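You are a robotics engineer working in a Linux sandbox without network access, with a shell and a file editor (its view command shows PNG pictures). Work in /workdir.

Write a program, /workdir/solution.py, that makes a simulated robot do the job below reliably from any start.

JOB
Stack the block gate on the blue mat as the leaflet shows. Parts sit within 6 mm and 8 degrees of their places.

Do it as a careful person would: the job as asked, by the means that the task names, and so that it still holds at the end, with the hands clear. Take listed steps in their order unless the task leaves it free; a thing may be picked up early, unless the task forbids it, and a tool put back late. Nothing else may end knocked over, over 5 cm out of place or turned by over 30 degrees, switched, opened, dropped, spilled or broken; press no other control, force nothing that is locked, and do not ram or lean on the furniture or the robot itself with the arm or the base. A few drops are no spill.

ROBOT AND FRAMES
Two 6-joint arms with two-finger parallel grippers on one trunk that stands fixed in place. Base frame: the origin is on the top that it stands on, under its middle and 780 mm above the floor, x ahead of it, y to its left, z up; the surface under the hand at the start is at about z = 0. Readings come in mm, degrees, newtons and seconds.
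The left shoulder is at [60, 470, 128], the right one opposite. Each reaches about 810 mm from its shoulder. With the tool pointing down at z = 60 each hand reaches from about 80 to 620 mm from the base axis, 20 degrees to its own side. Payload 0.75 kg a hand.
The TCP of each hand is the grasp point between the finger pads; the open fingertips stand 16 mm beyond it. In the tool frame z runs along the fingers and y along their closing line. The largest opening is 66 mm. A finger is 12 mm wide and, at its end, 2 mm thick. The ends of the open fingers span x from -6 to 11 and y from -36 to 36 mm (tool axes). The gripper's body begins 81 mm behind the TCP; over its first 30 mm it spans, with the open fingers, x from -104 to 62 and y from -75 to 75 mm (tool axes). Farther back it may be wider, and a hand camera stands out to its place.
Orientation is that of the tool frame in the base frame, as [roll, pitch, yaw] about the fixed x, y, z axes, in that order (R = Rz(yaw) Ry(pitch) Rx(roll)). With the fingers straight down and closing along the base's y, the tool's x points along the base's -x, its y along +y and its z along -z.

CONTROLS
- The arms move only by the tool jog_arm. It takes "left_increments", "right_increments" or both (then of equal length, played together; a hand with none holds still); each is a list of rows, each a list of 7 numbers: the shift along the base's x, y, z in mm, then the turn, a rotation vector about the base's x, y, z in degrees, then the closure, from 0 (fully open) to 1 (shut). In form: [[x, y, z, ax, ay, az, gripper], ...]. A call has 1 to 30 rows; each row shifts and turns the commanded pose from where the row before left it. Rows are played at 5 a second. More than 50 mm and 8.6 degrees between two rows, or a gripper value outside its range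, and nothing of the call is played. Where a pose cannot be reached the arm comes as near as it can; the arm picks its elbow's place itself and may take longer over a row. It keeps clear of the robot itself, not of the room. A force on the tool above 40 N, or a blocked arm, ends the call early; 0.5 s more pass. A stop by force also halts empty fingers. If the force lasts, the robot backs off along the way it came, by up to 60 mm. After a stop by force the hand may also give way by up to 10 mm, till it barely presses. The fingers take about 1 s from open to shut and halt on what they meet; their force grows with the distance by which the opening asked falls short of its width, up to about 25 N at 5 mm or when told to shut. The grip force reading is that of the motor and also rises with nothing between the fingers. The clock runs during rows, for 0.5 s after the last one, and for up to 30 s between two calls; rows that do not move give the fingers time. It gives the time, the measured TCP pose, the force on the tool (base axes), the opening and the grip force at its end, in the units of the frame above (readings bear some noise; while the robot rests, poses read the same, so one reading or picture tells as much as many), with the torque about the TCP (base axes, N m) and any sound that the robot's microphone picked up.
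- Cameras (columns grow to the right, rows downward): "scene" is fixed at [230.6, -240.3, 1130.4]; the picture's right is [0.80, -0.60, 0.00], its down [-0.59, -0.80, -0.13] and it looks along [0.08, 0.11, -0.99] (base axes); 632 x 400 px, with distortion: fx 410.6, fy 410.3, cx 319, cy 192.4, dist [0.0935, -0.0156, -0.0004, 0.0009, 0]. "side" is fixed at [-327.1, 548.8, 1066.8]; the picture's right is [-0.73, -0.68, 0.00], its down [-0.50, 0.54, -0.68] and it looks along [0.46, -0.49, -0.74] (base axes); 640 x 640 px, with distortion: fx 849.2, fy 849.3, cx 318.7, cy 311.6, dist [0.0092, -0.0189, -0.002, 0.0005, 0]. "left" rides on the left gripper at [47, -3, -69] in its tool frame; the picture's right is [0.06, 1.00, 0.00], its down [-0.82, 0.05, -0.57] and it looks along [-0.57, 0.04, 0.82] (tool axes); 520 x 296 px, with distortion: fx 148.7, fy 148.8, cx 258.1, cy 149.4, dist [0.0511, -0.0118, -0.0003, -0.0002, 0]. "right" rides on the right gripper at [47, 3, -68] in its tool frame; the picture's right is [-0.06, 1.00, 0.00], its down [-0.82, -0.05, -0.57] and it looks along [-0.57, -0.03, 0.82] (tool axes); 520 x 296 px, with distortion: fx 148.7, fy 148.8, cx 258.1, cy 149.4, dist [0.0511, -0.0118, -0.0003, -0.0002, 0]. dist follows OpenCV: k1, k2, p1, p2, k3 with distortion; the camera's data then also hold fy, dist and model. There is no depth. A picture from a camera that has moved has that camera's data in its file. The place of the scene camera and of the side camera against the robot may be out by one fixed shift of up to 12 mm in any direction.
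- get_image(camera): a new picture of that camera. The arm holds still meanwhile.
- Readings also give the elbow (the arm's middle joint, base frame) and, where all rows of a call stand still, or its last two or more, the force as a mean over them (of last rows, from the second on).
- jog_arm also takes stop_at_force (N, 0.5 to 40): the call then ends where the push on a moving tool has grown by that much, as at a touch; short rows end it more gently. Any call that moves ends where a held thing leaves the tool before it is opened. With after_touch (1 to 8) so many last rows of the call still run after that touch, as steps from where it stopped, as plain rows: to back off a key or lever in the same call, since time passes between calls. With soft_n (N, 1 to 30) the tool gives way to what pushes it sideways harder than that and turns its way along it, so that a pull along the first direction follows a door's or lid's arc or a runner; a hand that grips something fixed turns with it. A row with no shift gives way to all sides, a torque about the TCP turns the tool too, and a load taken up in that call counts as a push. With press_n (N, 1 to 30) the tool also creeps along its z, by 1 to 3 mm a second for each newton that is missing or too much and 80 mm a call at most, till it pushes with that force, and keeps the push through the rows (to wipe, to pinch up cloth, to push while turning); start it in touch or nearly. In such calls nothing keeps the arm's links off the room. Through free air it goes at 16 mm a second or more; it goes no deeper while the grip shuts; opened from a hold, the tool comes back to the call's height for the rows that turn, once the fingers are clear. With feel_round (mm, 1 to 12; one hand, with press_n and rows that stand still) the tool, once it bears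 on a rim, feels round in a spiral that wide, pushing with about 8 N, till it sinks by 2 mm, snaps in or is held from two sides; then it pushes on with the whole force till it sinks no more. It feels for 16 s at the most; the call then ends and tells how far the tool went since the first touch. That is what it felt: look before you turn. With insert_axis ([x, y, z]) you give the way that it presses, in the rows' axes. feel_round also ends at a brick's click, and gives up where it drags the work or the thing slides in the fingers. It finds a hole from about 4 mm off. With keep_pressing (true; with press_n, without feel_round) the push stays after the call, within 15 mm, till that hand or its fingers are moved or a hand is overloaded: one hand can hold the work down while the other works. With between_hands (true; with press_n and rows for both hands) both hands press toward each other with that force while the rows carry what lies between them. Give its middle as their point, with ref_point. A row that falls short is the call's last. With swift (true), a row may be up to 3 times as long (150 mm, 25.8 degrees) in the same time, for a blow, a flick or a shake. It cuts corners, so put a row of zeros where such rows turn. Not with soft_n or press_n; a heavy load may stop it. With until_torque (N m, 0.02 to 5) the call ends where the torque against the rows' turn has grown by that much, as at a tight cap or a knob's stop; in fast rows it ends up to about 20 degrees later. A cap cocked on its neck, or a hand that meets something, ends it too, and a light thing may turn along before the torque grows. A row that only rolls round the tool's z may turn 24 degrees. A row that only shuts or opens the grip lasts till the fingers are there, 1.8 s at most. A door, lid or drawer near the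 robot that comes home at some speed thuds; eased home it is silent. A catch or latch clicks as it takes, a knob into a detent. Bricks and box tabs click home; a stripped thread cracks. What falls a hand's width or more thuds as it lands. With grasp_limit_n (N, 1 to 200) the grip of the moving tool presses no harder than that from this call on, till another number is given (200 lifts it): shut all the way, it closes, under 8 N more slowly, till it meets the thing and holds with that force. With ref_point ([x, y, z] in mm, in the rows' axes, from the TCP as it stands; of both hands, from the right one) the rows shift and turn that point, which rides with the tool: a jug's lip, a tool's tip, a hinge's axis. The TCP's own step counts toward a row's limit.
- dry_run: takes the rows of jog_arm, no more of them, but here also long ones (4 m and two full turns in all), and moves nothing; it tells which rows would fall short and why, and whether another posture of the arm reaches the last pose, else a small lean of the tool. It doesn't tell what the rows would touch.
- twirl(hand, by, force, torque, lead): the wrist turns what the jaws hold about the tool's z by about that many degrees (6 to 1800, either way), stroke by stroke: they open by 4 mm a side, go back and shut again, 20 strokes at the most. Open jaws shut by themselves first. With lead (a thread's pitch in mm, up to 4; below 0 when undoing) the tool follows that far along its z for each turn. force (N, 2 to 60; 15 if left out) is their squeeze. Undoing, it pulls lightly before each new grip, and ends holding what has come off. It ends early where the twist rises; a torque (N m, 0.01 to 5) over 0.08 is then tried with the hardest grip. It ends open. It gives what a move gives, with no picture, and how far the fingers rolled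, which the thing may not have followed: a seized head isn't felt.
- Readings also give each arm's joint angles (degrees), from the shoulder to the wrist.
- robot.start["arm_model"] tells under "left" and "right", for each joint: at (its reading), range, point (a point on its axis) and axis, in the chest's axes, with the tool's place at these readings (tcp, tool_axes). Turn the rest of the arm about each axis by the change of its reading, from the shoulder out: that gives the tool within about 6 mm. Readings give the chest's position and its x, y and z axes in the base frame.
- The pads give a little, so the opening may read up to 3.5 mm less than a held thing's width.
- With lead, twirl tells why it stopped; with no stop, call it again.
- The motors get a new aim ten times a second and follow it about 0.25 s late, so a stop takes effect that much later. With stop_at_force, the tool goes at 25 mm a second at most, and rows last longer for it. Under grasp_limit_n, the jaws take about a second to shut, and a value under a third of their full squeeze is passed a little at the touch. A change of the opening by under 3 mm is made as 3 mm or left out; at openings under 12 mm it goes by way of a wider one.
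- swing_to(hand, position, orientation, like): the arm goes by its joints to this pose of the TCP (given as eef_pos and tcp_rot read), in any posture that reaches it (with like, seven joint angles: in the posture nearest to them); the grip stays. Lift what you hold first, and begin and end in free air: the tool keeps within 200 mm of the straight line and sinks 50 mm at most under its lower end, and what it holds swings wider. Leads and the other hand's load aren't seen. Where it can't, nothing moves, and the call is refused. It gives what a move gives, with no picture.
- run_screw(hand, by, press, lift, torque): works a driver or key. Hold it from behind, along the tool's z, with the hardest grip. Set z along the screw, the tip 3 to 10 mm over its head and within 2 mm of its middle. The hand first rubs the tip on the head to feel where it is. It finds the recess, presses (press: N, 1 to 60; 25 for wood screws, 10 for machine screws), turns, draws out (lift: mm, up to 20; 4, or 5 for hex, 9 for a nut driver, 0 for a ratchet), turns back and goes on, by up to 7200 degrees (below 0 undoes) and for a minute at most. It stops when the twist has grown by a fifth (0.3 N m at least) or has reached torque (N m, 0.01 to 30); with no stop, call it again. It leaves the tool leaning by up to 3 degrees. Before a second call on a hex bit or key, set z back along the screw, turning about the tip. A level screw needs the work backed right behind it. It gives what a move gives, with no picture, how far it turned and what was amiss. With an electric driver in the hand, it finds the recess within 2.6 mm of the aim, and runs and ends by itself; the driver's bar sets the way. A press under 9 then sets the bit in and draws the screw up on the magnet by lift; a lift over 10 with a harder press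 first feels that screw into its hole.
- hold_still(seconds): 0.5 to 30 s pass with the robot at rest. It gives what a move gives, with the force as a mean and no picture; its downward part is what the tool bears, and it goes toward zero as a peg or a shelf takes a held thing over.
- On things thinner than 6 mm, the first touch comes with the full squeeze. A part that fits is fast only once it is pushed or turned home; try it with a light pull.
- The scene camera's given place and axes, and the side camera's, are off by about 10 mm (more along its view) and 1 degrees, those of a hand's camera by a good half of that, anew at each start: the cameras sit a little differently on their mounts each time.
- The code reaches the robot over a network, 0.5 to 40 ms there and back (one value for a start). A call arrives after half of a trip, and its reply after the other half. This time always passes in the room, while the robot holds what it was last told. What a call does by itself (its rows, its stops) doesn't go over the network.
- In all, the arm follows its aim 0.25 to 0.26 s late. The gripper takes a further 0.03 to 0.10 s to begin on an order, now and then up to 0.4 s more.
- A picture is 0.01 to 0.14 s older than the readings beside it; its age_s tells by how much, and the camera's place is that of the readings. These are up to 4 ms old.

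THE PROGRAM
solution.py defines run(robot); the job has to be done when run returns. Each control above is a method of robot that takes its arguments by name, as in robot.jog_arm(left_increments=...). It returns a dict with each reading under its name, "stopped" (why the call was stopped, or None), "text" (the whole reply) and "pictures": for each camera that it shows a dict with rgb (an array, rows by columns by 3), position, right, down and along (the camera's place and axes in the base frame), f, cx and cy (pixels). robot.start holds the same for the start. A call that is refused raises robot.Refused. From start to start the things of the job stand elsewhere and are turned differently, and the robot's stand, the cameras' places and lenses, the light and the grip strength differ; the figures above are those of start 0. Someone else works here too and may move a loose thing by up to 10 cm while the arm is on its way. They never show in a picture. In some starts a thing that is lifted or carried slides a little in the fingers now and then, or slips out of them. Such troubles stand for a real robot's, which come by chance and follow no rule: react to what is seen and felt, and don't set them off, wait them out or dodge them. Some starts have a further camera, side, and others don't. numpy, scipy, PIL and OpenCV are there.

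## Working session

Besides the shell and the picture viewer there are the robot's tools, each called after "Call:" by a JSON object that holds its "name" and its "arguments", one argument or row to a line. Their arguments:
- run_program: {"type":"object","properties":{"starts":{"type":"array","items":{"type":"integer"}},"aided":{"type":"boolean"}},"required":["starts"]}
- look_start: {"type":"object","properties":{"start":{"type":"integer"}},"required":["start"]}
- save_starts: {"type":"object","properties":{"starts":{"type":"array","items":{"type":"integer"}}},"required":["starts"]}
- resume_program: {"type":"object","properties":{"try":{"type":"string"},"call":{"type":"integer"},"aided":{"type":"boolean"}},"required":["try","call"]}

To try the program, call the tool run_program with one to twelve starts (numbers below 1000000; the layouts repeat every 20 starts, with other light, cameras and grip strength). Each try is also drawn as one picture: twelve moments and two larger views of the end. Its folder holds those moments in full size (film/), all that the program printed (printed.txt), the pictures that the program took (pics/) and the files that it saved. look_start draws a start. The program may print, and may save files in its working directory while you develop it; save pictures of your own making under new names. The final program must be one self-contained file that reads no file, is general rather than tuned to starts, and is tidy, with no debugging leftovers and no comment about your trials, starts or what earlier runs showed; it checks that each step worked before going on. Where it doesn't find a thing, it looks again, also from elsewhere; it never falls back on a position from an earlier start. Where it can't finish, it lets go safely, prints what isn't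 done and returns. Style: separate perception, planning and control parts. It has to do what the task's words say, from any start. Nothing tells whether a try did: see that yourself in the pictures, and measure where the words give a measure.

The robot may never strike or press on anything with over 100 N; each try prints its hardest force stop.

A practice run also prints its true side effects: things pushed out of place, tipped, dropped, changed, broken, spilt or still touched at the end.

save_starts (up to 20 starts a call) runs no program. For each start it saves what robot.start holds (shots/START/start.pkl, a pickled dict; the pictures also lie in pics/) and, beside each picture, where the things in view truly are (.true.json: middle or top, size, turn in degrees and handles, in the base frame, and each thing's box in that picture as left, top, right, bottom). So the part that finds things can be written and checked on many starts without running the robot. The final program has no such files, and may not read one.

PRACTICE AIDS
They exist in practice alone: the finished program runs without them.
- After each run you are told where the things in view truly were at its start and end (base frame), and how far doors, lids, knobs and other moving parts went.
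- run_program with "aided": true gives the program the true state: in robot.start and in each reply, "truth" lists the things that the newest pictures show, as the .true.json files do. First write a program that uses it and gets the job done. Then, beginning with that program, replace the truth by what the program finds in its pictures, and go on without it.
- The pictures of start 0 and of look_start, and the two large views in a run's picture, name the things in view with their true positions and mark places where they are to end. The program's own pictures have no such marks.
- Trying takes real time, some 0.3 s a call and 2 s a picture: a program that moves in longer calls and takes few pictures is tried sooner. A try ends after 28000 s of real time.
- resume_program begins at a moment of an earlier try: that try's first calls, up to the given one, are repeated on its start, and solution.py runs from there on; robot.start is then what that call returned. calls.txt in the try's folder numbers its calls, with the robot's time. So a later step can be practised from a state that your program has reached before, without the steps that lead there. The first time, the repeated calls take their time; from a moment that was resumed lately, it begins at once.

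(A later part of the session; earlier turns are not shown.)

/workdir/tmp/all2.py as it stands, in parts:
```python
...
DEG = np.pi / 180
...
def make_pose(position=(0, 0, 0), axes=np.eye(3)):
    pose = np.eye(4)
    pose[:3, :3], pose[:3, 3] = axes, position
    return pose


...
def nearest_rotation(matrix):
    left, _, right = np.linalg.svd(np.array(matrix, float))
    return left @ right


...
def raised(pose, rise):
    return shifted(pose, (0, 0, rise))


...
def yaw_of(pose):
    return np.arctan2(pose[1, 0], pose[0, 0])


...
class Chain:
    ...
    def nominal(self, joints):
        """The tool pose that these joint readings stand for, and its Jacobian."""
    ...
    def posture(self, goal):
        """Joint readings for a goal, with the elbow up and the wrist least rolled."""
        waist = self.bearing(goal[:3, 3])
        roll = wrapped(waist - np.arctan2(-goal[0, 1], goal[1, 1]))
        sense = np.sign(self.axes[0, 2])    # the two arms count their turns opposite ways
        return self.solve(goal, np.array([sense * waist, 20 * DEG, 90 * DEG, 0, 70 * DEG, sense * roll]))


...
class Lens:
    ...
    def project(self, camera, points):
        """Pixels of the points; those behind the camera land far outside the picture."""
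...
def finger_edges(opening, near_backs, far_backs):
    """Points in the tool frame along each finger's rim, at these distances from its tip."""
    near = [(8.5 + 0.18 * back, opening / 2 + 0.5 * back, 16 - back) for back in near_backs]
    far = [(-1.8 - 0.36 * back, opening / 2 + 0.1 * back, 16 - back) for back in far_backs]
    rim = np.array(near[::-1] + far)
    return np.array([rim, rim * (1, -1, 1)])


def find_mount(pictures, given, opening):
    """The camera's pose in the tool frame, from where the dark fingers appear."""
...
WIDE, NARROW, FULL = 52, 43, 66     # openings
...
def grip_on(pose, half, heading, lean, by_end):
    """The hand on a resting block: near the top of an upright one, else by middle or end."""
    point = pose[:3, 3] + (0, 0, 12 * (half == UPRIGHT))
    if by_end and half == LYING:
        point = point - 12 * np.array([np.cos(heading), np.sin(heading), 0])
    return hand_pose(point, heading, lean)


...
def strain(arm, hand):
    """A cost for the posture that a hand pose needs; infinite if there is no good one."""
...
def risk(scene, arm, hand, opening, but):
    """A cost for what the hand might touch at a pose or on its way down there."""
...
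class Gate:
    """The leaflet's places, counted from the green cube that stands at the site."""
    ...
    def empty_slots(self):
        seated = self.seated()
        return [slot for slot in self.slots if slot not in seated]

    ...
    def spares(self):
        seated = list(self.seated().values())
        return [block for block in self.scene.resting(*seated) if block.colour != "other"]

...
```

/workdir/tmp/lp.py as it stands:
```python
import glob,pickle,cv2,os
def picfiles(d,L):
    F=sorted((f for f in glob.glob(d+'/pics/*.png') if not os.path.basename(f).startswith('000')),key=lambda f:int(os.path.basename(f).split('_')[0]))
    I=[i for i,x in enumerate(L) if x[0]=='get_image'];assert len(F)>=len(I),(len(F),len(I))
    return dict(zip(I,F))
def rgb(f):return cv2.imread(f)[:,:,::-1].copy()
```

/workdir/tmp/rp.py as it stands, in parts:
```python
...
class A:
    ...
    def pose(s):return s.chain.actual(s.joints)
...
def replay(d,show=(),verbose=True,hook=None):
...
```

View /workdir/tmp/a.png

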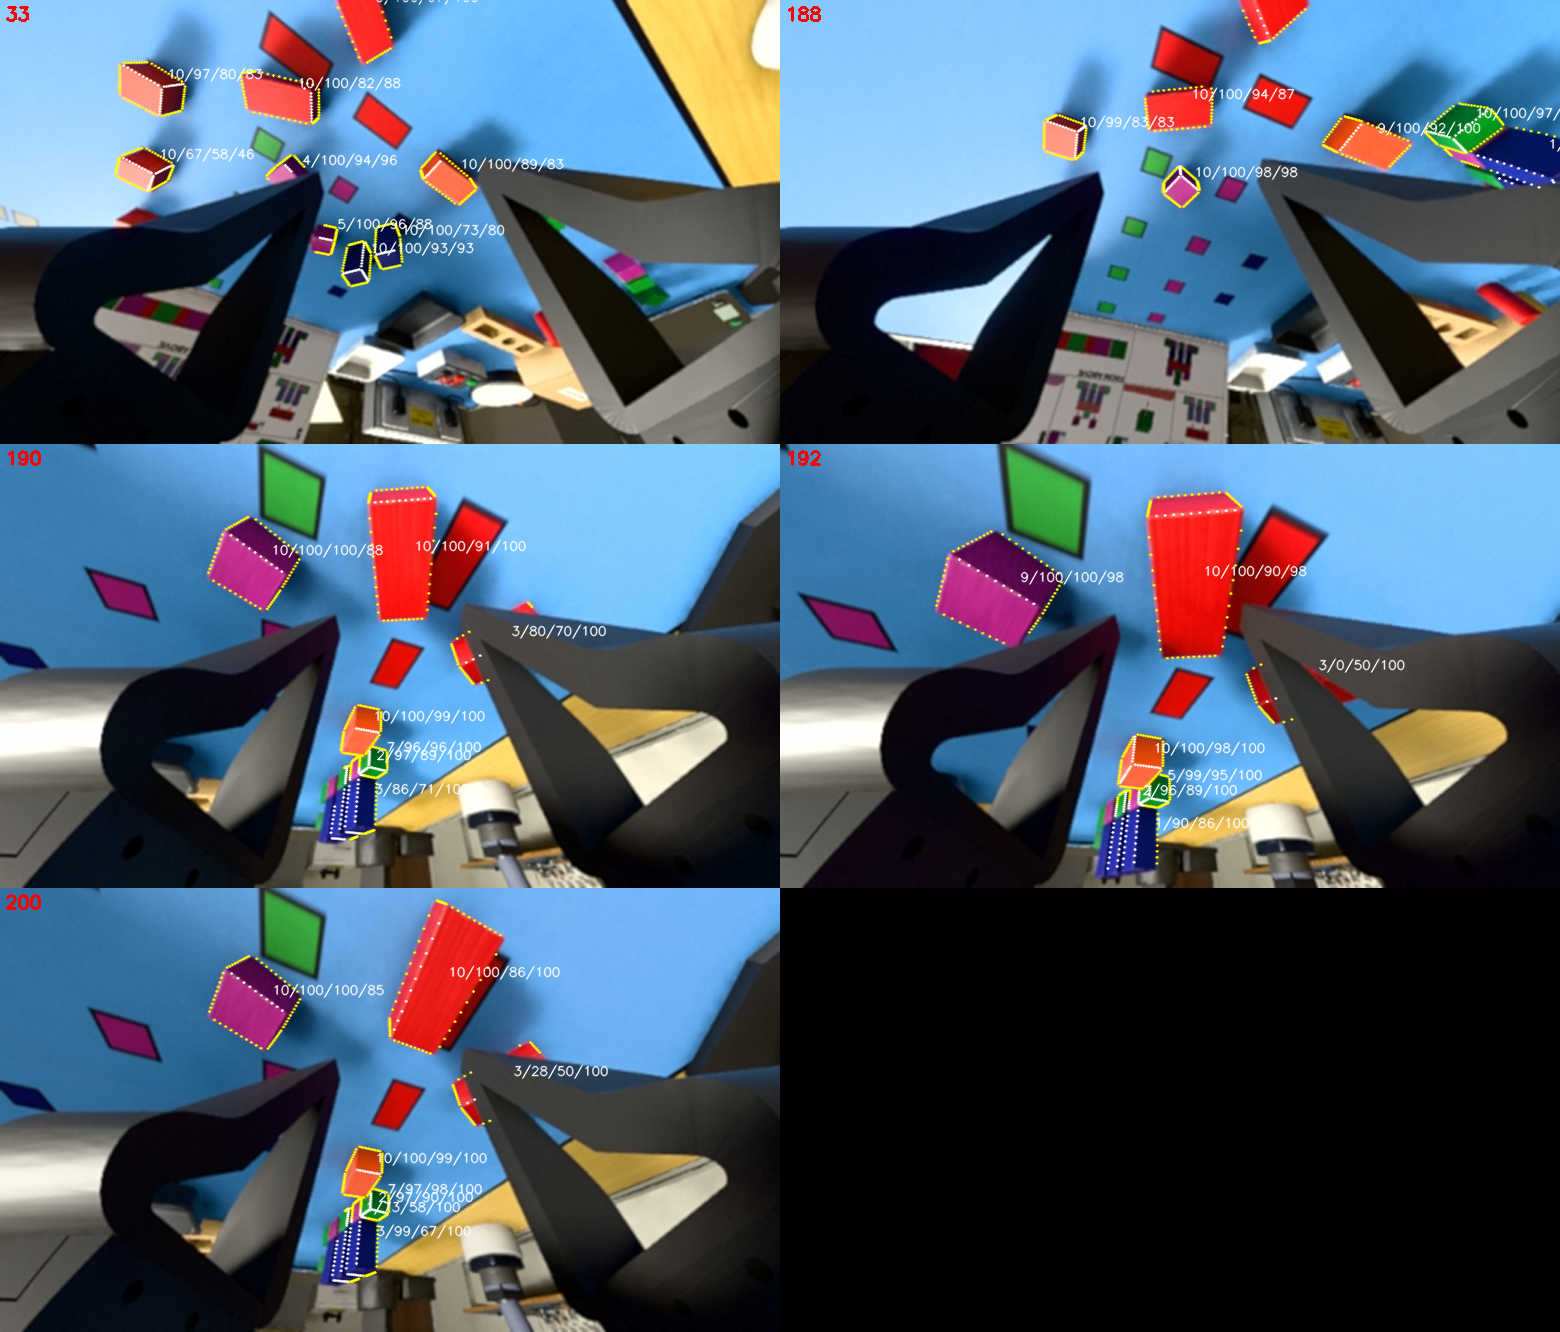

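```bash
cd /workdir; python3 - <<'E'
import pickle,numpy as np
np.set_printoptions(suppress=True,linewidth=200,precision=1)
L,E,T=pickle.load(open('runs/009_start575/log.pkl','rb'))
for i in list(range(183,226)):
    c,k,r=L[i]
    tr=[(t['centre'],t['yaw'],t.get('tilt')) for t in r.get('truth',[]) if 'red' in t['name']]
    print(i,c,r.get('right_eef_pos'),r.get('right_tcp_rot'),r.get('right_grip_width'),r.get('right_contact_force'),tr[:1], 'STOP' if r.get('stopped') else '')
for n,name,e in E:
    if name=='take_in' and 184<n<225: print(n,[(b[1],b[2][:3,3],round(np.degrees(np.arctan2(b[2][1,0],b[2][0,0]))),b[4]) for b in e['blocks'] if b[0] in('red','other') and -400<b[2][1,3]<-200])
E
```

```text
183 get_image None None None None [([334.0, -346.0, 15.0], -155.0, 0)] 
184 jog_arm [336.1, -356.6, 49.0] [-177.6, 9.7, 119.1] 51.8 [1.1, 0.8, 4.5] [([334.0, -346.0, 15.0], -155.0, 0)] 
185 get_image None None None None [([334.0, -346.0, 15.0], -155.0, 0)] 
186 jog_arm [337.9, -355.9, 86.4] [-177.5, 9.8, 118.9] 51.8 [0.1, 1.2, -6.2] [([334.0, -346.0, 15.0], -155.0, 0)] 
187 jog_arm [343.3, -350.8, 186.8] [-179.9, -1.5, -151.9] 65.9 [1.2, 1.2, -5.7] [([334.0, -346.0, 15.0], -155.0, 0)] 
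188 get_image None None None None [([334.0, -346.0, 15.0], -155.0, 0)] 
189 jog_arm [335.8, -341.3, 86.3] [179.8, 9.8, -60.4] 51.8 [-0.9, 0.1, 2.9] [([334.0, -346.0, 15.0], -155.0, 0)] 
190 get_image None None None None [([334.0, -346.0, 15.0], -155.0, 0)] 
191 jog_arm [336.2, -338.1, 48.2] [180.0, 9.8, -60.6] 51.8 [1.0, 0.4, 5.4] [([334.0, -346.0, 15.0], -155.0, 0)] 
192 get_image None None None None [([334.0, -346.0, 15.0], -155.0, 0)] 
193 jog_arm [336.5, -338.1, 17.6] [-179.8, 10.0, -61.0] 52.9 [-0.6, -2.5, 26.3] [([334.0, -346.0, 15.0], -155.0, 0)] 
194 jog_arm [336.5, -338.2, 17.6] [-179.7, 9.8, -61.3] 52.9 [-2.1, -3.4, 30.1] [([334.0, -346.0, 15.0], -155.0, 0)] 
195 jog_arm [336.7, -338.2, 17.9] [-179.5, 9.7, -62.3] 44.4 [-3.6, -1.0, 0.3] [([337.0, -346.0, 15.0], -158.0, 0)] STOP
196 jog_arm [329.7, -340.3, 56.7] [178.5, 10.2, -61.5] 28.9 [1.3, 0.3, -7.2] [([333.0, -347.0, 53.0], -155.0, 1)] 
197 swing_to [329.7, -340.3, 56.9] [178.5, 10.2, -61.5] 28.9 [-1.2, -0.5, -0.7] [([333.0, -347.0, 54.0], -155.0, 1)] 
198 jog_arm [331.7, -341.0, 88.1] [178.3, 10.2, -61.4] 28.9 [0.2, -0.6, -7.1] [([335.0, -347.0, 85.0], -155.0, 1)] 
199 jog_arm [334.7, -339.2, 87.7] [-179.7, 9.6, -60.7] 51.8 [9.5, 2.9, -0.2] [([320.0, -358.0, 15.0], 180.0, 0)] 
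200 get_image None None None None [([320.0, -358.0, 15.0], 180.0, 0)] 
201 jog_arm [323.8, -353.6, 86.8] [-179.5, 9.3, -85.2] 51.8 [8.6, 3.2, -0.5] [([320.0, -358.0, 15.0], 180.0, 0)] 
202 get_image None None None None [([320.0, -358.0, 15.0], 180.0, 0)] 
203 jog_arm [323.5, -351.6, 45.3] [179.8, 9.3, -85.2] 51.8 [1.9, 1.0, 4.3] [([320.0, -358.0, 15.0], 180.0, 0)] 
204 get_image None None None None [([320.0, -358.0, 15.0], 180.0, 0)] 
205 jog_arm [324.1, -351.4, 17.3] [-179.9, 9.6, -85.3] 53.3 [-4.5, -5.8, 36.6] [([320.0, -358.0, 15.0], 180.0, 0)] 
206 jog_arm [324.1, -351.5, 17.3] [-179.9, 9.6, -85.3] 53.3 [-5.7, -6.0, 38.2] [([320.0, -358.0, 15.0], 180.0, 0)] 
207 jog_arm [324.6, -352.3, 17.9] [-179.3, 9.7, -86.9] 51.1 [-0.9, -0.5, 0.1] [([320.0, -358.0, 15.0], 180.0, 0)] STOP
208 jog_arm [317.6, -352.1, 56.2] [178.5, 9.5, -85.9] 28.9 [0.5, 0.5, -7.2] [([318.0, -358.0, 53.0], -180.0, 0)] 
209 swing_to [317.8, -352.1, 56.4] [178.6, 9.5, -85.9] 28.9 [-1.6, -1.4, 0.3] [([318.0, -358.0, 53.0], -180.0, 0)] 
210 jog_arm [317.9, -353.0, 86.5] [178.7, 9.3, -85.8] 28.9 [0.5, 0.6, -7.3] [([318.0, -358.0, 83.0], -180.0, 0)] 
211 jog_arm [325.8, -351.8, 85.5] [-179.8, 9.2, -85.2] 51.8 [-6.7, -2.4, -0.2] [([312.0, -357.0, 15.0], -179.0, 0)] 
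212 get_image None None None None [([312.0, -357.0, 15.0], -179.0, 0)] 
213 jog_arm [313.4, -351.7, 86.1] [179.8, 9.1, -84.1] 51.8 [6.7, 1.6, -2.1] [([312.0, -357.0, 15.0], -179.0, 0)] 
214 jog_arm [315.1, -351.7, 45.9] [179.8, 9.2, -84.5] 51.8 [0.6, 0.8, 4.7] [([312.0, -357.0, 15.0], -179.0, 0)] 
215 get_image None None None None [([312.0, -357.0, 15.0], -179.0, 0)] 
216 jog_arm [316.2, -352.1, 17.4] [-180.0, 9.4, -84.5] 53.3 [-5.7, -5.6, 37.6] [([312.0, -357.0, 15.0], -179.0, 0)] 
217 jog_arm [315.7, -352.2, 17.4] [179.9, 9.3, -84.8] 52.2 [-2.2, -0.8, 5.7] [([312.0, -357.0, 15.0], -179.0, 0)] STOP
218 jog_arm [313.0, -352.3, 57.2] [179.3, 9.3, -84.6] 51.8 [-0.1, 0.3, -7.4] [([312.0, -357.0, 15.0], -179.0, 0)] 
219 swing_to [313.3, -352.3, 57.5] [179.3, 9.3, -84.6] 51.8 [0.2, -0.3, -0.1] [([312.0, -357.0, 15.0], -179.0, 0)] 
220 jog_arm [317.4, -349.0, 87.1] [-179.6, 9.3, -84.4] 51.8 [1.5, 0.6, -4.9] [([312.0, -357.0, 15.0], -179.0, 0)] 
221 get_image None None None None [([312.0, -357.0, 15.0], -179.0, 0)] 
222 jog_arm [316.0, -351.0, 44.8] [179.7, 9.4, -84.4] 51.8 [0.6, 0.0, 4.4] [([312.0, -357.0, 15.0], -179.0, 0)] 
223 get_image None None None None [([312.0, -357.0, 15.0], -179.0, 0)] 
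224 jog_arm [316.2, -350.9, 17.3] [179.8, 9.5, -84.7] 52.2 [-1.8, -1.0, 6.3] [([312.0, -357.0, 15.0], -179.0, 0)] STOP
225 jog_arm [315.2, -351.2, 55.8] [179.0, 9.5, -84.5] 51.8 [0.5, 0.5, -7.2] [([312.0, -357.0, 15.0], -179.0, 0)] 
186 [((15, 30, 15), array([ 239.1, -317.4,   15. ]), 150, False), ((15, 30, 15), array([ 336. , -347.4,   15. ]), 25, np.False_)]
189 [((15, 30, 15), array([ 239. , -317.4,   15. ]), 150, np.True_), ((15, 30, 15), array([ 335.8, -347.4,   15. ]), 25, np.True_)]
191 [((15, 30, 15), array([ 239. , -317.3,   15. ]), 150, np.True_), ((15, 30, 15), array([ 335.8, -347.1,   15. ]), 25, np.True_)]
193 [((15, 30, 15), array([ 239. , -317.2,   15. ]), 150, np.False_), ((15, 30, 15), array([ 335.8, -347.1,   15. ]), 25, np.True_)]
201 [((15, 30, 15), array([ 239. , -317.2,   15. ]), 150, np.True_), ((15, 30, 15), array([ 321.5, -359.4,   15. ]), 0, np.True_)]
203 [((15, 30, 15), array([ 239., -317.,   15.]), 150, np.True_), ((15, 30, 15), array([ 321.6, -359.5,   15. ]), 0, np.True_)]
205 [((15, 30, 15), array([ 239., -317.,   15.]), 150, False), ((15, 30, 15), array([ 321.6, -359.4,   15. ]), 0, np.True_)]
213 [((15, 30, 15), array([ 238.9, -317. ,   15. ]), 150, np.True_), ((15, 30, 15), array([ 313.4, -358.5,   15. ]), 1, np.True_)]
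216 [((15, 30, 15), array([ 238.9, -316.9,   15. ]), 150, False), ((15, 30, 15), array([ 313.5, -358.6,   15. ]), 1, np.True_)]
222 [((15, 30, 15), array([ 238.9, -316.9,   15. ]), 150, np.True_), ((15, 30, 15), array([ 313.6, -358.5,   15. ]), 1, np.True_)]
224 [((15, 30, 15), array([ 238.9, -316.8,   15. ]), 150, False), ((15, 30, 15), array([ 313.6, -358.5,   15. ]), 1, np.True_)]
```

```bash
cd /workdir; export OMP_NUM_THREADS=1 OPENBLAS_NUM_THREADS=1; cat > tmp/mt.py <<'E'
import sys,glob
sys.argv=sys.argv
exec(open('/workdir/tmp/rp.py').read().split("if __name__")[0])
IM=[]
for d in sys.argv[1:]:
    L,E,T=pickle.load(open(d+'/log.pkl','rb'));PF=lp.picfiles(d,L);st=L[0][2]
    V=[x for x in T if x[0]=='take_in'];out=[]
    for side in('left','right'):
        a=A(st,side)
        own=[x for x in V if x[2][1]==side];own=[x[2] for x in own if x[1]==own[0][1]]
        P=[dict(L[x[0]][2]['pictures'][side],rgb=lp.rgb(PF[x[0]])) for x in own];p=P[-1]
        given=np.linalg.inv(a.chain.nominal(own[-1][2])[0])@make_pose(p['position'],nearest_rotation([p['right'],p['down'],p['along']]).T)
        m=find_mount(P,given,own[-1][3])
        # grasps of cubes/lying: reading z, estimated z, force
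        g=[]
        for i,(c,k,r) in enumerate(L):
            if c=='jog_arm' and side+'_increments' in k and k[side+'_increments'][0][6]==1 and L[i-1][2].get(side+'_grip_width',0)>40:
                q=L[i-1][2]
                if q[side+'_eef_pos'][2]<36:g.append('%.0f/%.0f'%(q[side+'_eef_pos'][2],q[side+'_contact_force'][2]))
        out.append('%s given %s found %s %s'%(side[0],given[:3,3],m[:3,3],' '.join(g[:6])))
        if os.environ.get('D'):
            im=np.max([p['rgb'] for p in P],0)[:,:,::-1];im=cv2.resize(im,None,fx=1.5,fy=1.5,interpolation=cv2.INTER_CUBIC)
            for u in Lens(p).project(m,finger_edges(own[-1][3],range(0,27,3),range(0,46,4))).reshape(-1,2):cv2.circle(im,tuple(((u+.5)*1.5*16-8).astype(int).tolist()),14,(0,255,255),-1,cv2.LINE_AA,4)
            IM.append(im[100:])
    print(d[5:],*out,sep='\n   ')
if IM:cv2.imwrite('tmp/a.png',np.vstack([np.hstack(IM[i:i+2]) for i in range(0,len(IM),2)]))
E
python3 tmp/mt.py runs/008_* runs/009_*; D=1 python3 tmp/mt.py runs/009_start575 runs/009_start333 runs/009_start838 >/dev/null
```

```text
008_start10
   l given [ 47.   -2.9 -68.5] found [ 49.2  -6.5 -73.8] 23/4 23/4 24/4 25/4 26/4
   r given [ 47.8   2.1 -68.8] found [ 45.4  -0.5 -75.2] 24/4 24/4 24/6 24/4 25/5
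008_start2
   l given [ 47.   -2.5 -68.8] found [ 49.1   0.9 -75.2] 23/5 23/5 24/5 23/5 24/4
   r given [ 48.    2.2 -68.9] found [ 44.6  -3.4 -69.9] 23/4 24/4 24/5 24/5 22/5
008_start3
   l given [ 46.7  -2.8 -68.5] found [ 45.5  -4.  -72.7] 25/4 25/5 25/4 24/5 24/5
   r given [ 47.1   3.5 -68.8] found [ 43.8  -3.2 -69.9] 24/4 22/5 22/4 22/3 24/4
008_start4
   l given [ 47.3  -2.9 -68.7] found [ 51.8  -3.8 -71.8] 22/3 22/4 24/5 24/5 22/4
   r given [ 47.3   3.8 -68.7] found [ 54.9   4.9 -65.4] 21/2 23/5 18/5 21/5 21/4
008_start5
   l given [ 47.1  -2.7 -68.7] found [ 48.2  -4.7 -70.2] 22/4 24/5 23/3 23/4 24/4
   r given [ 47.7   2.3 -68.9] found [ 45.1   2.2 -60.2] 23/4 22/3 24/4 23/4 22/5
008_start7
   l given [ 47.   -2.8 -68.6] found [ 51.5  -3.9 -81.2] 22/5 23/4 23/5 22/4 24/5
   r given [ 46.    3.3 -68.5] found [ 55.7   5.5 -76.7] 22/4 23/4 22/4 24/4 23/5
008_start8
   l given [ 46.9  -2.7 -68.6] found [ 41.2  -2.9 -66. ] 23/4 24/4 25/6 24/6 25/5
   r given [ 47.7   2.7 -68.7] found [ 46.6   0.6 -71.5] 22/4 23/4 26/4 23/6 24/4
008_start9
   l given [ 47.3  -2.7 -68.4] found [ 48.9  -9.2 -70.9] 23/4 23/4 23/5 23/5 23/5
   r given [ 47.2   1.8 -68.7] found [ 49.6   9.4 -62.1] 23/5 23/4 23/4 25/4 22/4
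009_start211
   l given [ 46.8  -2.5 -68.6] found [ 45.4  -0.6 -73.7] 24/4 24/3 23/4 24/4 25/5
   r given [ 46.5   3.8 -68.8] found [ 47.2   4.5 -71.8] 22/5 23/4 22/5 24/4 22/5
009_start333
   l given [ 46.8  -2.9 -68.8] found [ 49.8  -2.2 -72.6] 23/5 23/5 23/5
   r given [ 46.4   3.9 -68.9] found [ 39.1   4.4 -61.2] 23/4 23/5 22/5 22/5 20/4
009_start454
   l given [ 47.1  -3.  -68.7] found [ 41.3  -3.4 -63.4] 25/5 25/4 24/-2 24/5 27/4
   r given [ 47.1   1.8 -68.8] found [ 43.6   6.6 -62.7] 24/2 22/4 21/4 24/5 23/4
009_start575
   l given [ 47.6  -2.7 -68.4] found [ 38.7   0.8 -68.5] 21/4 23/5
   r given [ 47.7   3.6 -68.6] found [ 37.7  -5.9 -60.5] 16/16 16/14 18/30 18/0 17/38 18/0
009_start696
   l given [ 47.   -2.8 -68.7] found [ 44.7  -3.8 -60.8] 24/4 24/4 23/5 22/3 26/5
   r given [ 47.3   3.6 -68.9] found [ 48.6   5.2 -74.5] 23/4 24/4 22/4 24/4 22/3
009_start717
   l given [ 46.9  -3.  -68.7] found [ 38.8  -2.6 -61.9] 24/6 24/4 26/5 26/4 24/4
   r given [ 46.2   3.1 -68.7] found [ 43.7   9.  -65.1] 23/4 24/5 22/5 24/5 24/5
009_start838
   l given [ 46.9  -2.8 -68.7] found [ 46.3  -3.8 -66.9] 24/4 24/5 24/5
   r given [ 46.7   1.9 -69. ] found [ 53.7   6.4 -73.3] 23/4 23/4 24/4 23/4
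009_start959
   l given [ 47.1  -3.1 -68.5] found [ 44.8   1.  -68.2] 25/5 24/5 23/5 24/4 25/5
   r given [ 46.2   3.2 -68.6] found [ 37.8   0.3 -67.6] 22/4 22/4 28/4 24/4 22/4
```

View /workdir/tmp/a.png

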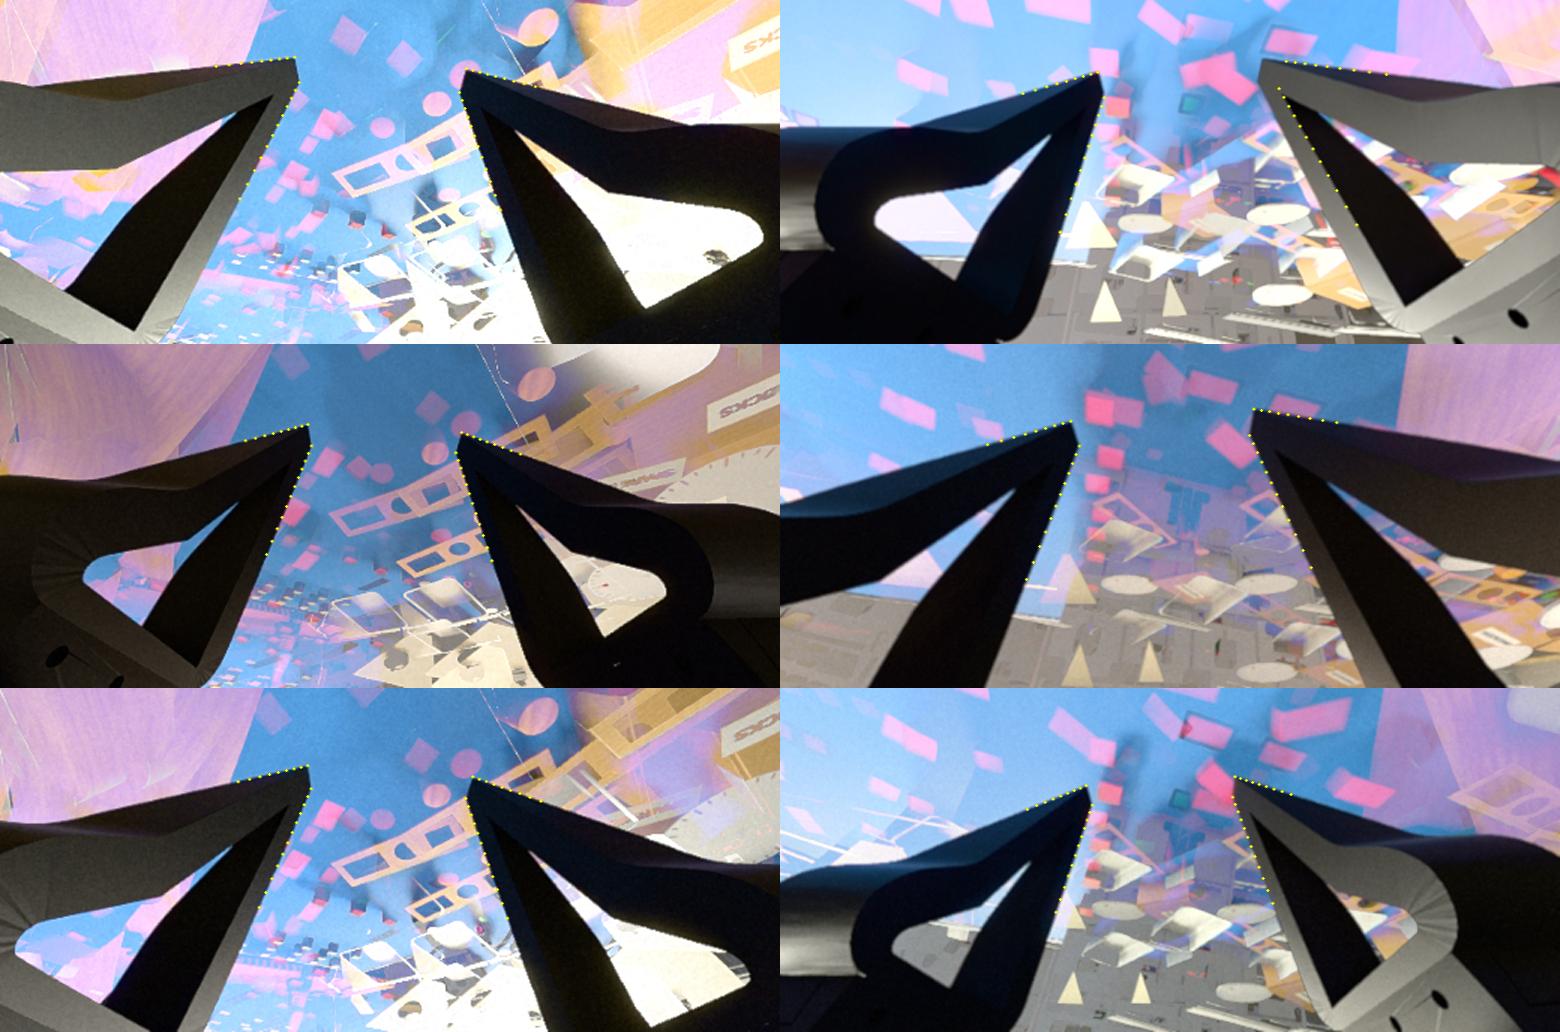

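```bash
cd /workdir; export OMP_NUM_THREADS=1 OPENBLAS_NUM_THREADS=1; python3 - <<'E'
import pickle,numpy as np
np.set_printoptions(suppress=True,linewidth=200,precision=0)
for s,lo in((838,205),(333,250)):
    L,E,T=pickle.load(open('runs/009_start%d/log.pkl'%s,'rb'))
    print(s,[(n-1,e['side'][0]) for n,name,e in E if name=='take_in' and n>lo])
    e=[e for n,name,e in E if name=='take_in'][-1]
    print(' '.join('%s%s%s'%(b[0][0],'U' if b[1][2]==30 else 'L' if b[1][1]==30 else '',b[2][:3,3]) for b in e['blocks']))
E
S='(211,213,217,219,227,229,233,235,237,239)' python3 tmp/rp.py runs/009_start838 | cut -c1-900
```

```text
838 [(205, 'r'), (207, 'r'), (214, 'r'), (217, 'l'), (219, 'l'), (223, 'l'), (225, 'l'), (226, 'l'), (228, 'l'), (230, 'l'), (235, 'l'), (238, 'l'), (241, 'r')]
g[256. 289.  15.] p[174. 305.  15.] g[312.   7.  15.] p[ 575. -317.   15.] oL[ 303. -154.   15.] o[ 604. -449.   15.] o[ 404. -448.   15.] o[ 504. -447.   15.] p[316.  52.  15.] p[309. -39.  15.] g[306. -73.  15.] bU[316.  53.  60.] bU[312.   7.  60.] bU[309. -39.  60.] rL[314.  38. 105.] rL[310. -25. 105.] g[318.  77.  15.] g[351. 189.  15.]
333 [(251, 'r'), (256, 'r'), (259, 'l'), (262, 'r')]
g[259. 306.  15.] p[169. 307.  15.] g[310.  20.  15.] o[ 493. -450.   15.] o[ 593. -452.   15.] o[ 393. -449.   15.] p[313.  67.  15.] p[308. -27.  15.] g[316.  99.  15.] g[305. -59.  15.] bU[313.  66.  60.] oL[ 295. -135.   15.] bU[310.  20.  60.] bU[308. -26.  60.] rL[313.  51. 105.] rL[308. -12. 105.] g[310.  20. 135.] p[313.  64. 135.]
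runs/009_start838 217:-g[318,85,15] 225:+g[317,77,15]
   L dx [ 0.6  0.5  0.2 -0.8] dy [ 0.  -0.   0.4  1. ] dz [-0.5  0.2  0.2  0.6] yaw [ 0. -0. -0. -0.]
   R dx [ 1.   0.6  0.3  0.5 -0.1 -0.4] dy [1.  1.3 0.9 1.2 0.6 0.6] dz [-0.2  0.2  0.4 -0.1 -0.4 -0.3] yaw [-0.  0. -0. -0. -1. -0.]
rms [0.57, 0.82, 0.32, 0.29] max [1.  1.3 0.6 0.8]
```

```bash
cd /workdir; export OMP_NUM_THREADS=1 OPENBLAS_NUM_THREADS=1; S='(217,225,226,228,238,241)' python3 tmp/rp.py runs/009_start838 | head -1
```

```text
runs/009_start838 217:-g[318,85,15] 225:+g[317,77,15]
```

View /workdir/tmp/a.png

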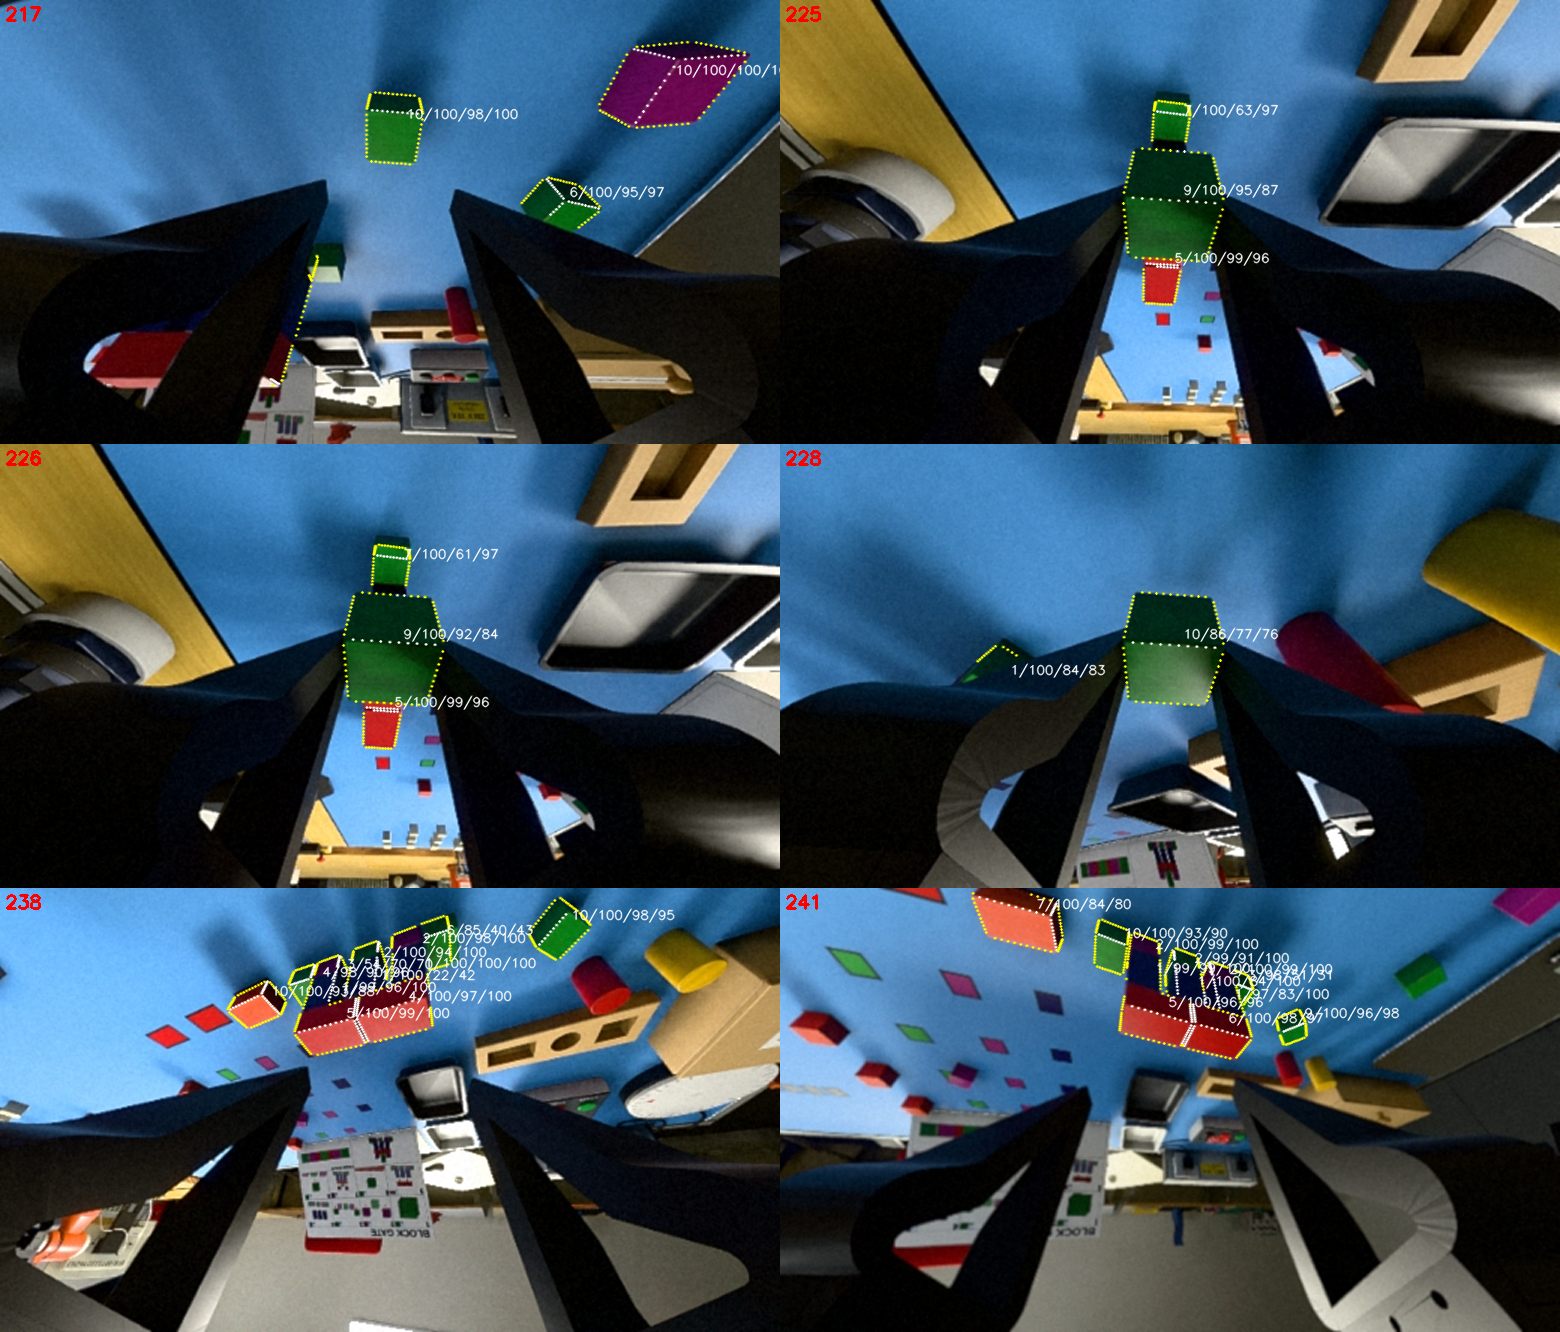

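```bash
cd /workdir; export OMP_NUM_THREADS=1 OPENBLAS_NUM_THREADS=1; python3 tmp/dist.py runs/009_* | cut -c1-420; python3 tmp/rp.py runs/009_start{211,333,454,696,717,959} | grep -v '^  ' | cut -c1-700
```

```text
runs/009_start211 w 28.9-28.9 ['140 moved orange block [400.0, -446.0, 15.0]->[500.0, -446.0, 15.0]', '140 moved orange block [500.0, -446.0, 15.0]->[600.0, -448.0, 15.0]', '142 moved orange block [500.0, -446.0, 15.0]->[600.0, -448.0, 15.0]', '142 moved orange block [600.0, -448.0, 15.0]->[500.0, -446.0, 15.0]', '296 slide[ 1.   4.5 -1.8] tilt1', '387 moved orange block [400.0, -446.0, 15.0]->[500.0, -446.0, 15.0]',
runs/009_start333 w 28.8-28.8 ['63 slide[ 2.5 -4.1  1. ] tilt2', '65 moved long orange block [301.0, -151.0, 16.0]->[301.0, -132.0, 15.0]', '84 slide[-1.  -4.   0.3] tilt1', '104 slide[ 4.1 -1.3  0.2] tilt1', '145 slide[8.  0.8 0.1] tilt1', '164 slide[ 4.4 -0.3  0.1] tilt0', '183 slide[12.9 -6.6  2.2] tilt1', '204 slide[ 3.7 -4.1 -0. ] tilt0']
runs/009_start454 w 29.0-29.0 ['65 slide[-3.4 -0.5 -0.7] tilt1', '116 slide[-4.   1.1 -1.9] tilt0', '140 slide[6.2 1.3 1.3] tilt0', '160 slide[-5.5  1.4 -1.9] tilt0', '180 slide[-4.3  0.2 -1.4] tilt1', '202 slide[-0.5  3.5 -1.3] tilt1', '229 slide[-3.9  2.8 -2.1] tilt1', '251 slide[5.8 1.8 1. ] tilt1']
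runs/009_start575 w 28.9-28.9 ['43 slide[11.1 -8.2 -0.2] tilt1', '65 slide[-5.6  2.5  0.7] tilt2', '86 slide[ 3.5  1.2 -0.3] tilt0', '107 slide[-4.1  1.5  1.1] tilt1', '151 slide[-6.2  0.6  1.2] tilt2', '199 moved long red block [335.0, -347.0, 85.0]->[320.0, -358.0, 15.0]', '211 moved long red block [318.0, -358.0, 83.0]->[312.0, -357.0, 15.0]', '282 moved long red block [312.0, -358.0, 78.0]->[304.0, -357.0, 15.0]'
runs/009_start696 w 28.8-28.8 ['63 slide[4.3 1.9 1.2] tilt3', '104 slide[ 4.6  1.7 -0.2] tilt0', '127 slide[ 2.  -5.2 -0.2] tilt0', '206 slide[ 5.5  0.4 -0.2] tilt1', '228 slide[3.5 1.  0.8] tilt1', '276 slide[ 5.   1.5 -0.3] tilt0', '298 slide[ 2.7 -7.4 -3.7] tilt1']
runs/009_start717 w 28.8-28.8 ['86 slide[ 7.  -0.5  0.3] tilt1', '108 slide[-2.5  3.8  0.3] tilt1', '150 slide[-4.2  0.  -1.3] tilt1', '172 slide[-3.7  1.4  0.6] tilt0', '191 slide[-1.6  3.2  0.5] tilt1', '210 slide[-5.9  4.3  0. ] tilt0', '269 slide[-4.8  2.3 -1.3] tilt1', '291 slide[7.9 2.9 3.7] tilt1']
runs/009_start838 w 28.8-29.0 ['63 slide[-6.8 -1.6 -0.7] tilt2', '105 slide[-5.2  1.1 -0.5] tilt1', '145 slide[-3.2 -3.   1.3] tilt1', '183 slide[-9.2 -4.7  3.7] tilt1', '224 slide[ 5.7 -4.7 -0.7] tilt2']
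runs/009_start959 w 28.8-28.8 ['43 slide[-2.1 -3.   0.5] tilt0', '63 slide[ 3.3 -2.2  1.5] tilt3', '65 moved long orange block [302.0, -151.0, 16.0]->[300.0, -135.0, 15.0]', '156 slide[ 5.5 -1.1  1.5] tilt1', '176 slide[ 6.3 -4.3  3.6] tilt1', '197 slide[-2.4 -7.7  1.7] tilt1', '218 slide[-1.8 -2.   4.4] tilt0', '239 slide[5.4 4.1 3.6] tilt1']
runs/009_start211 77:+o[299,-280,15] 109:-o[272,-399,15] 109:+r[265,-386,15] 116:+o[420,204,15] 119:+o[700,-448,15] 146:-o[420,204,15] 315:+o[420,236,15] 319:-o[420,236,15] 343:+o[420,207,15] 390:-o[300,-280,15] 390:+r[297,-265,15] 415:-o[420,207,15]
runs/009_start333 135:+o[295,-135,15]
runs/009_start454 193:-r[288,-330,15] 193:+r[287,-329,15]
runs/009_start696 269:+o[695,-453,15]
runs/009_start717 12:-o[430,222,15] 201:+o[413,238,15] 242:-o[413,238,15]
runs/009_start959 12:-o[429,223,15] 16:-o[425,236,15] 146:+o[296,-136,15]
rms [0.49, 0.66, 0.51, 0.4] max [1.3 1.5 1.5 1.1]
```

```bash
cd /workdir; export OMP_NUM_THREADS=1 OPENBLAS_NUM_THREADS=1; cat > tmp/pl.py <<'E'
import sys
exec(open('/workdir/tmp/rp.py').read().split("if __name__")[0])
sc,_,_=replay(sys.argv[1],verbose=False)
g=Gate(sc);g.begun=12
sl=g.empty_slots()[0];print(sl)
for arm in sc.arms:
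  for b in g.spares():
    if b.colour!=sl.colour:continue
    for lean in(0,10,20,30):
        out=[]
        for q in range(4):
            grip=grip_on(b.pose,b.half,yaw_of(b.pose)+q*np.pi/2,lean*DEG,False)
            j=arm.chain.posture(grip)/DEG
            out.append('%s s%.0f/%.0f r%.0f'%(j.round().astype(int).tolist(),strain(arm,grip),strain(arm,raised(grip,50)),risk(sc,arm,grip,NARROW,b)))
        print(arm.side,b.middle,lean,*out,sep=' | ')
        for t in(-1,1):
            h=grip_on(g.pose(sl),sl.half,yaw_of(g.frame)+t*np.pi/2,lean*DEG,False)
            print('      put',t,(arm.chain.posture(h)/DEG).round(),strain(arm,h),strain(arm,raised(h,45)),risk(sc,arm,h,NARROW,b))
E
python3 tmp/pl.py runs/009_start333 | cut -c1-260 | head -26
```

```text
Slot(colour='purple', half=(15, 15, 15), place=array([  0., -46., 135.]), tries=0)
left | [168.9 307.1  15. ] | 0 | [57, -15, 149, -3, 45, 131] sinf/inf r10 | [58, -15, 150, -3, 44, -137] sinf/inf r0 | [58, -14, 149, -4, 45, -47] sinf/inf r10 | [57, -14, 149, -3, 45, 42] sinf/inf r0
      put -1 [ 65.  49.  30.  -3. 101. -33.] inf inf 2.3419416911411393
      put 1 [ 64.  46.  36.  -3.  98. 146.] inf inf 2.345393846546979
left | [168.9 307.1  15. ] | 10 | [64, -9, 145, -11, 52, 143] sinf/inf r18 | [51, -9, 145, 5, 52, -149] sinf/inf r0 | [50, -19, 153, 9, 39, -64] sinf/inf r16 | [65, -18, 153, -16, 39, 59] sinf/inf r6
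      put -1 [ 63.  37.  52.   2.  82. -36.] 13.554681839095519 25.02719835586016 4.249502228691365
      put 1 [ 66.  50.  28.  -8. 104. 146.] inf inf 4.307015008371196
left | [168.9 307.1  15. ] | 20 | [69, -3, 140, -15, 60, 151] sinf/inf r22 | [46, -3, 140, 10, 59, -157] sinf/inf r0 | [40, -21, 157, 26, 37, -88] sinf/inf r26 | [76, -20, 157, -33, 37, 83] sinf/inf r18
      put -1 [ 61.  30.  66.   8.  67. -40.] 4.023852229675599 7.834379624210681 5.828486583726908
      put 1 [ 68.  50.  28. -14. 105. 145.] inf inf 5.871018235166076
left | [168.9 307.1  15. ] | 30 | [72, 4, 135, -18, 67, 156] sinf/inf r32 | [42, 4, 135, 13, 67, -162] sinf/inf r4 | [28, -20, 161, 44, 39, -115] sinf/inf r56 | [88, -19, 161, -50, 40, 109] sinf/inf r80
      put -1 [ 58.  24.  78.  18.  54. -48.] 4.813178897374115 4.498243377710592 6.6754618100066585
      put 1 [ 70.  51.  28. -20. 105. 144.] inf inf 6.6900530107469285
right | [168.9 307.1  15. ] | 0 | [83, 66, 28, -10, 33, 15] sinf/inf r10 | [83, 66, 28, -7, 33, -77] sinf/inf r0 | [82, 66, 28, -1, 37, -171] sinf/inf r10 | [83, 66, 28, -12, 34, 107] sinf/inf r0
      put -1 [ 60.  30.  62.   2.  85. 155.] inf inf 2.3419416911411393
      put 1 [ 61.  33.  58.   1.  87. -25.] 6.036965162563625 15.94038838424258 2.345393846546979
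right | [168.9 307.1  15. ] | 10 | [83, 66, 28, -8, 32, 13] sinf/inf r18 | [83, 66, 28, -3, 33, -74] sinf/inf r0 | [82, 66, 28, -1, 37, -171] sinf/inf r16 | [81, 66, 28, 3, 33, 86] sinf/inf r12
      put -1 [ 62.  39.  47.  -2. 100. 156.] inf inf 4.249502228691365
      put 1 [ 59.  25.  71.   6.  73. -27.] 2.7417764446422828 2.676557206239988 4.307015008371196
right | [168.9 307.1  15. ] | 20 | [80, 66, 28, 15, 33, -10] sinf/inf r22 | [82, 66, 28, 2, 33, -72] sinf/inf r2 | [82, 66, 28, 0, 38, -171] sinf/inf r20 | [82, 66, 28, 0, 34, 82] sinf/inf r18
      put -1 [ 63.  50.  28.  -7. 116. 155.] inf inf 5.828486583726908
      put 1 [ 57.  19.  82.  12.  59. -32.] 3.2283022738590406 3.0701059277232687 5.871018235166076
right | [168.9 307.1  15. ] | 30 | [83, 66, 28, -10, 31, 14] sinf/inf r32 | [77, 66, 28, 33, 37, -96] sinf/inf r2 | [83, 66, 28, -7, 37, -160] sinf/inf r48 | [83, 66, 28, -10, 34, 85] sinf/inf r76
      put -1 [ 66.  52.  28. -13. 122. 154.] inf inf 6.6754618100066585
      put 1 [ 55.  14.  92.  21.  47. -41.] 4.05975106003401 3.736883355091398 6.6900530107469285
```

```bash
cd /workdir; export OMP_NUM_THREADS=1 OPENBLAS_NUM_THREADS=1; python3 - <<'E'
import pickle
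L,E,T=pickle.load(open('runs/009_start211/log.pkl','rb'))
print([(x[2][0],x[2][1][0]) for x in T if x[0]=='take_in'][:24])
E
S='(25,31,33,35,37,39)' python3 tmp/rp.py runs/009_start211 | head -1 | cut -c1-100
```

```text
[(8, 'l'), (10, 'l'), (12, 'l'), (14, 'l'), (16, 'l'), (18, 'l'), (21, 'r'), (23, 'r'), (25, 'r'), (27, 'r'), (29, 'r'), (31, 'r'), (33, 'r'), (36, 'l'), (38, 'l'), (40, 'l'), (42, 'l'), (45, 'r'), (48, 'l'), (50, 'l'), (53, 'r'), (56, 'l'), (58, 'l'), (61, 'r')]
runs/009_start211 77:+o[299,-280,15] 109:-o[272,-399,15] 109:+r[265,-386,15] 116:+o[420,204,15] 119:
```

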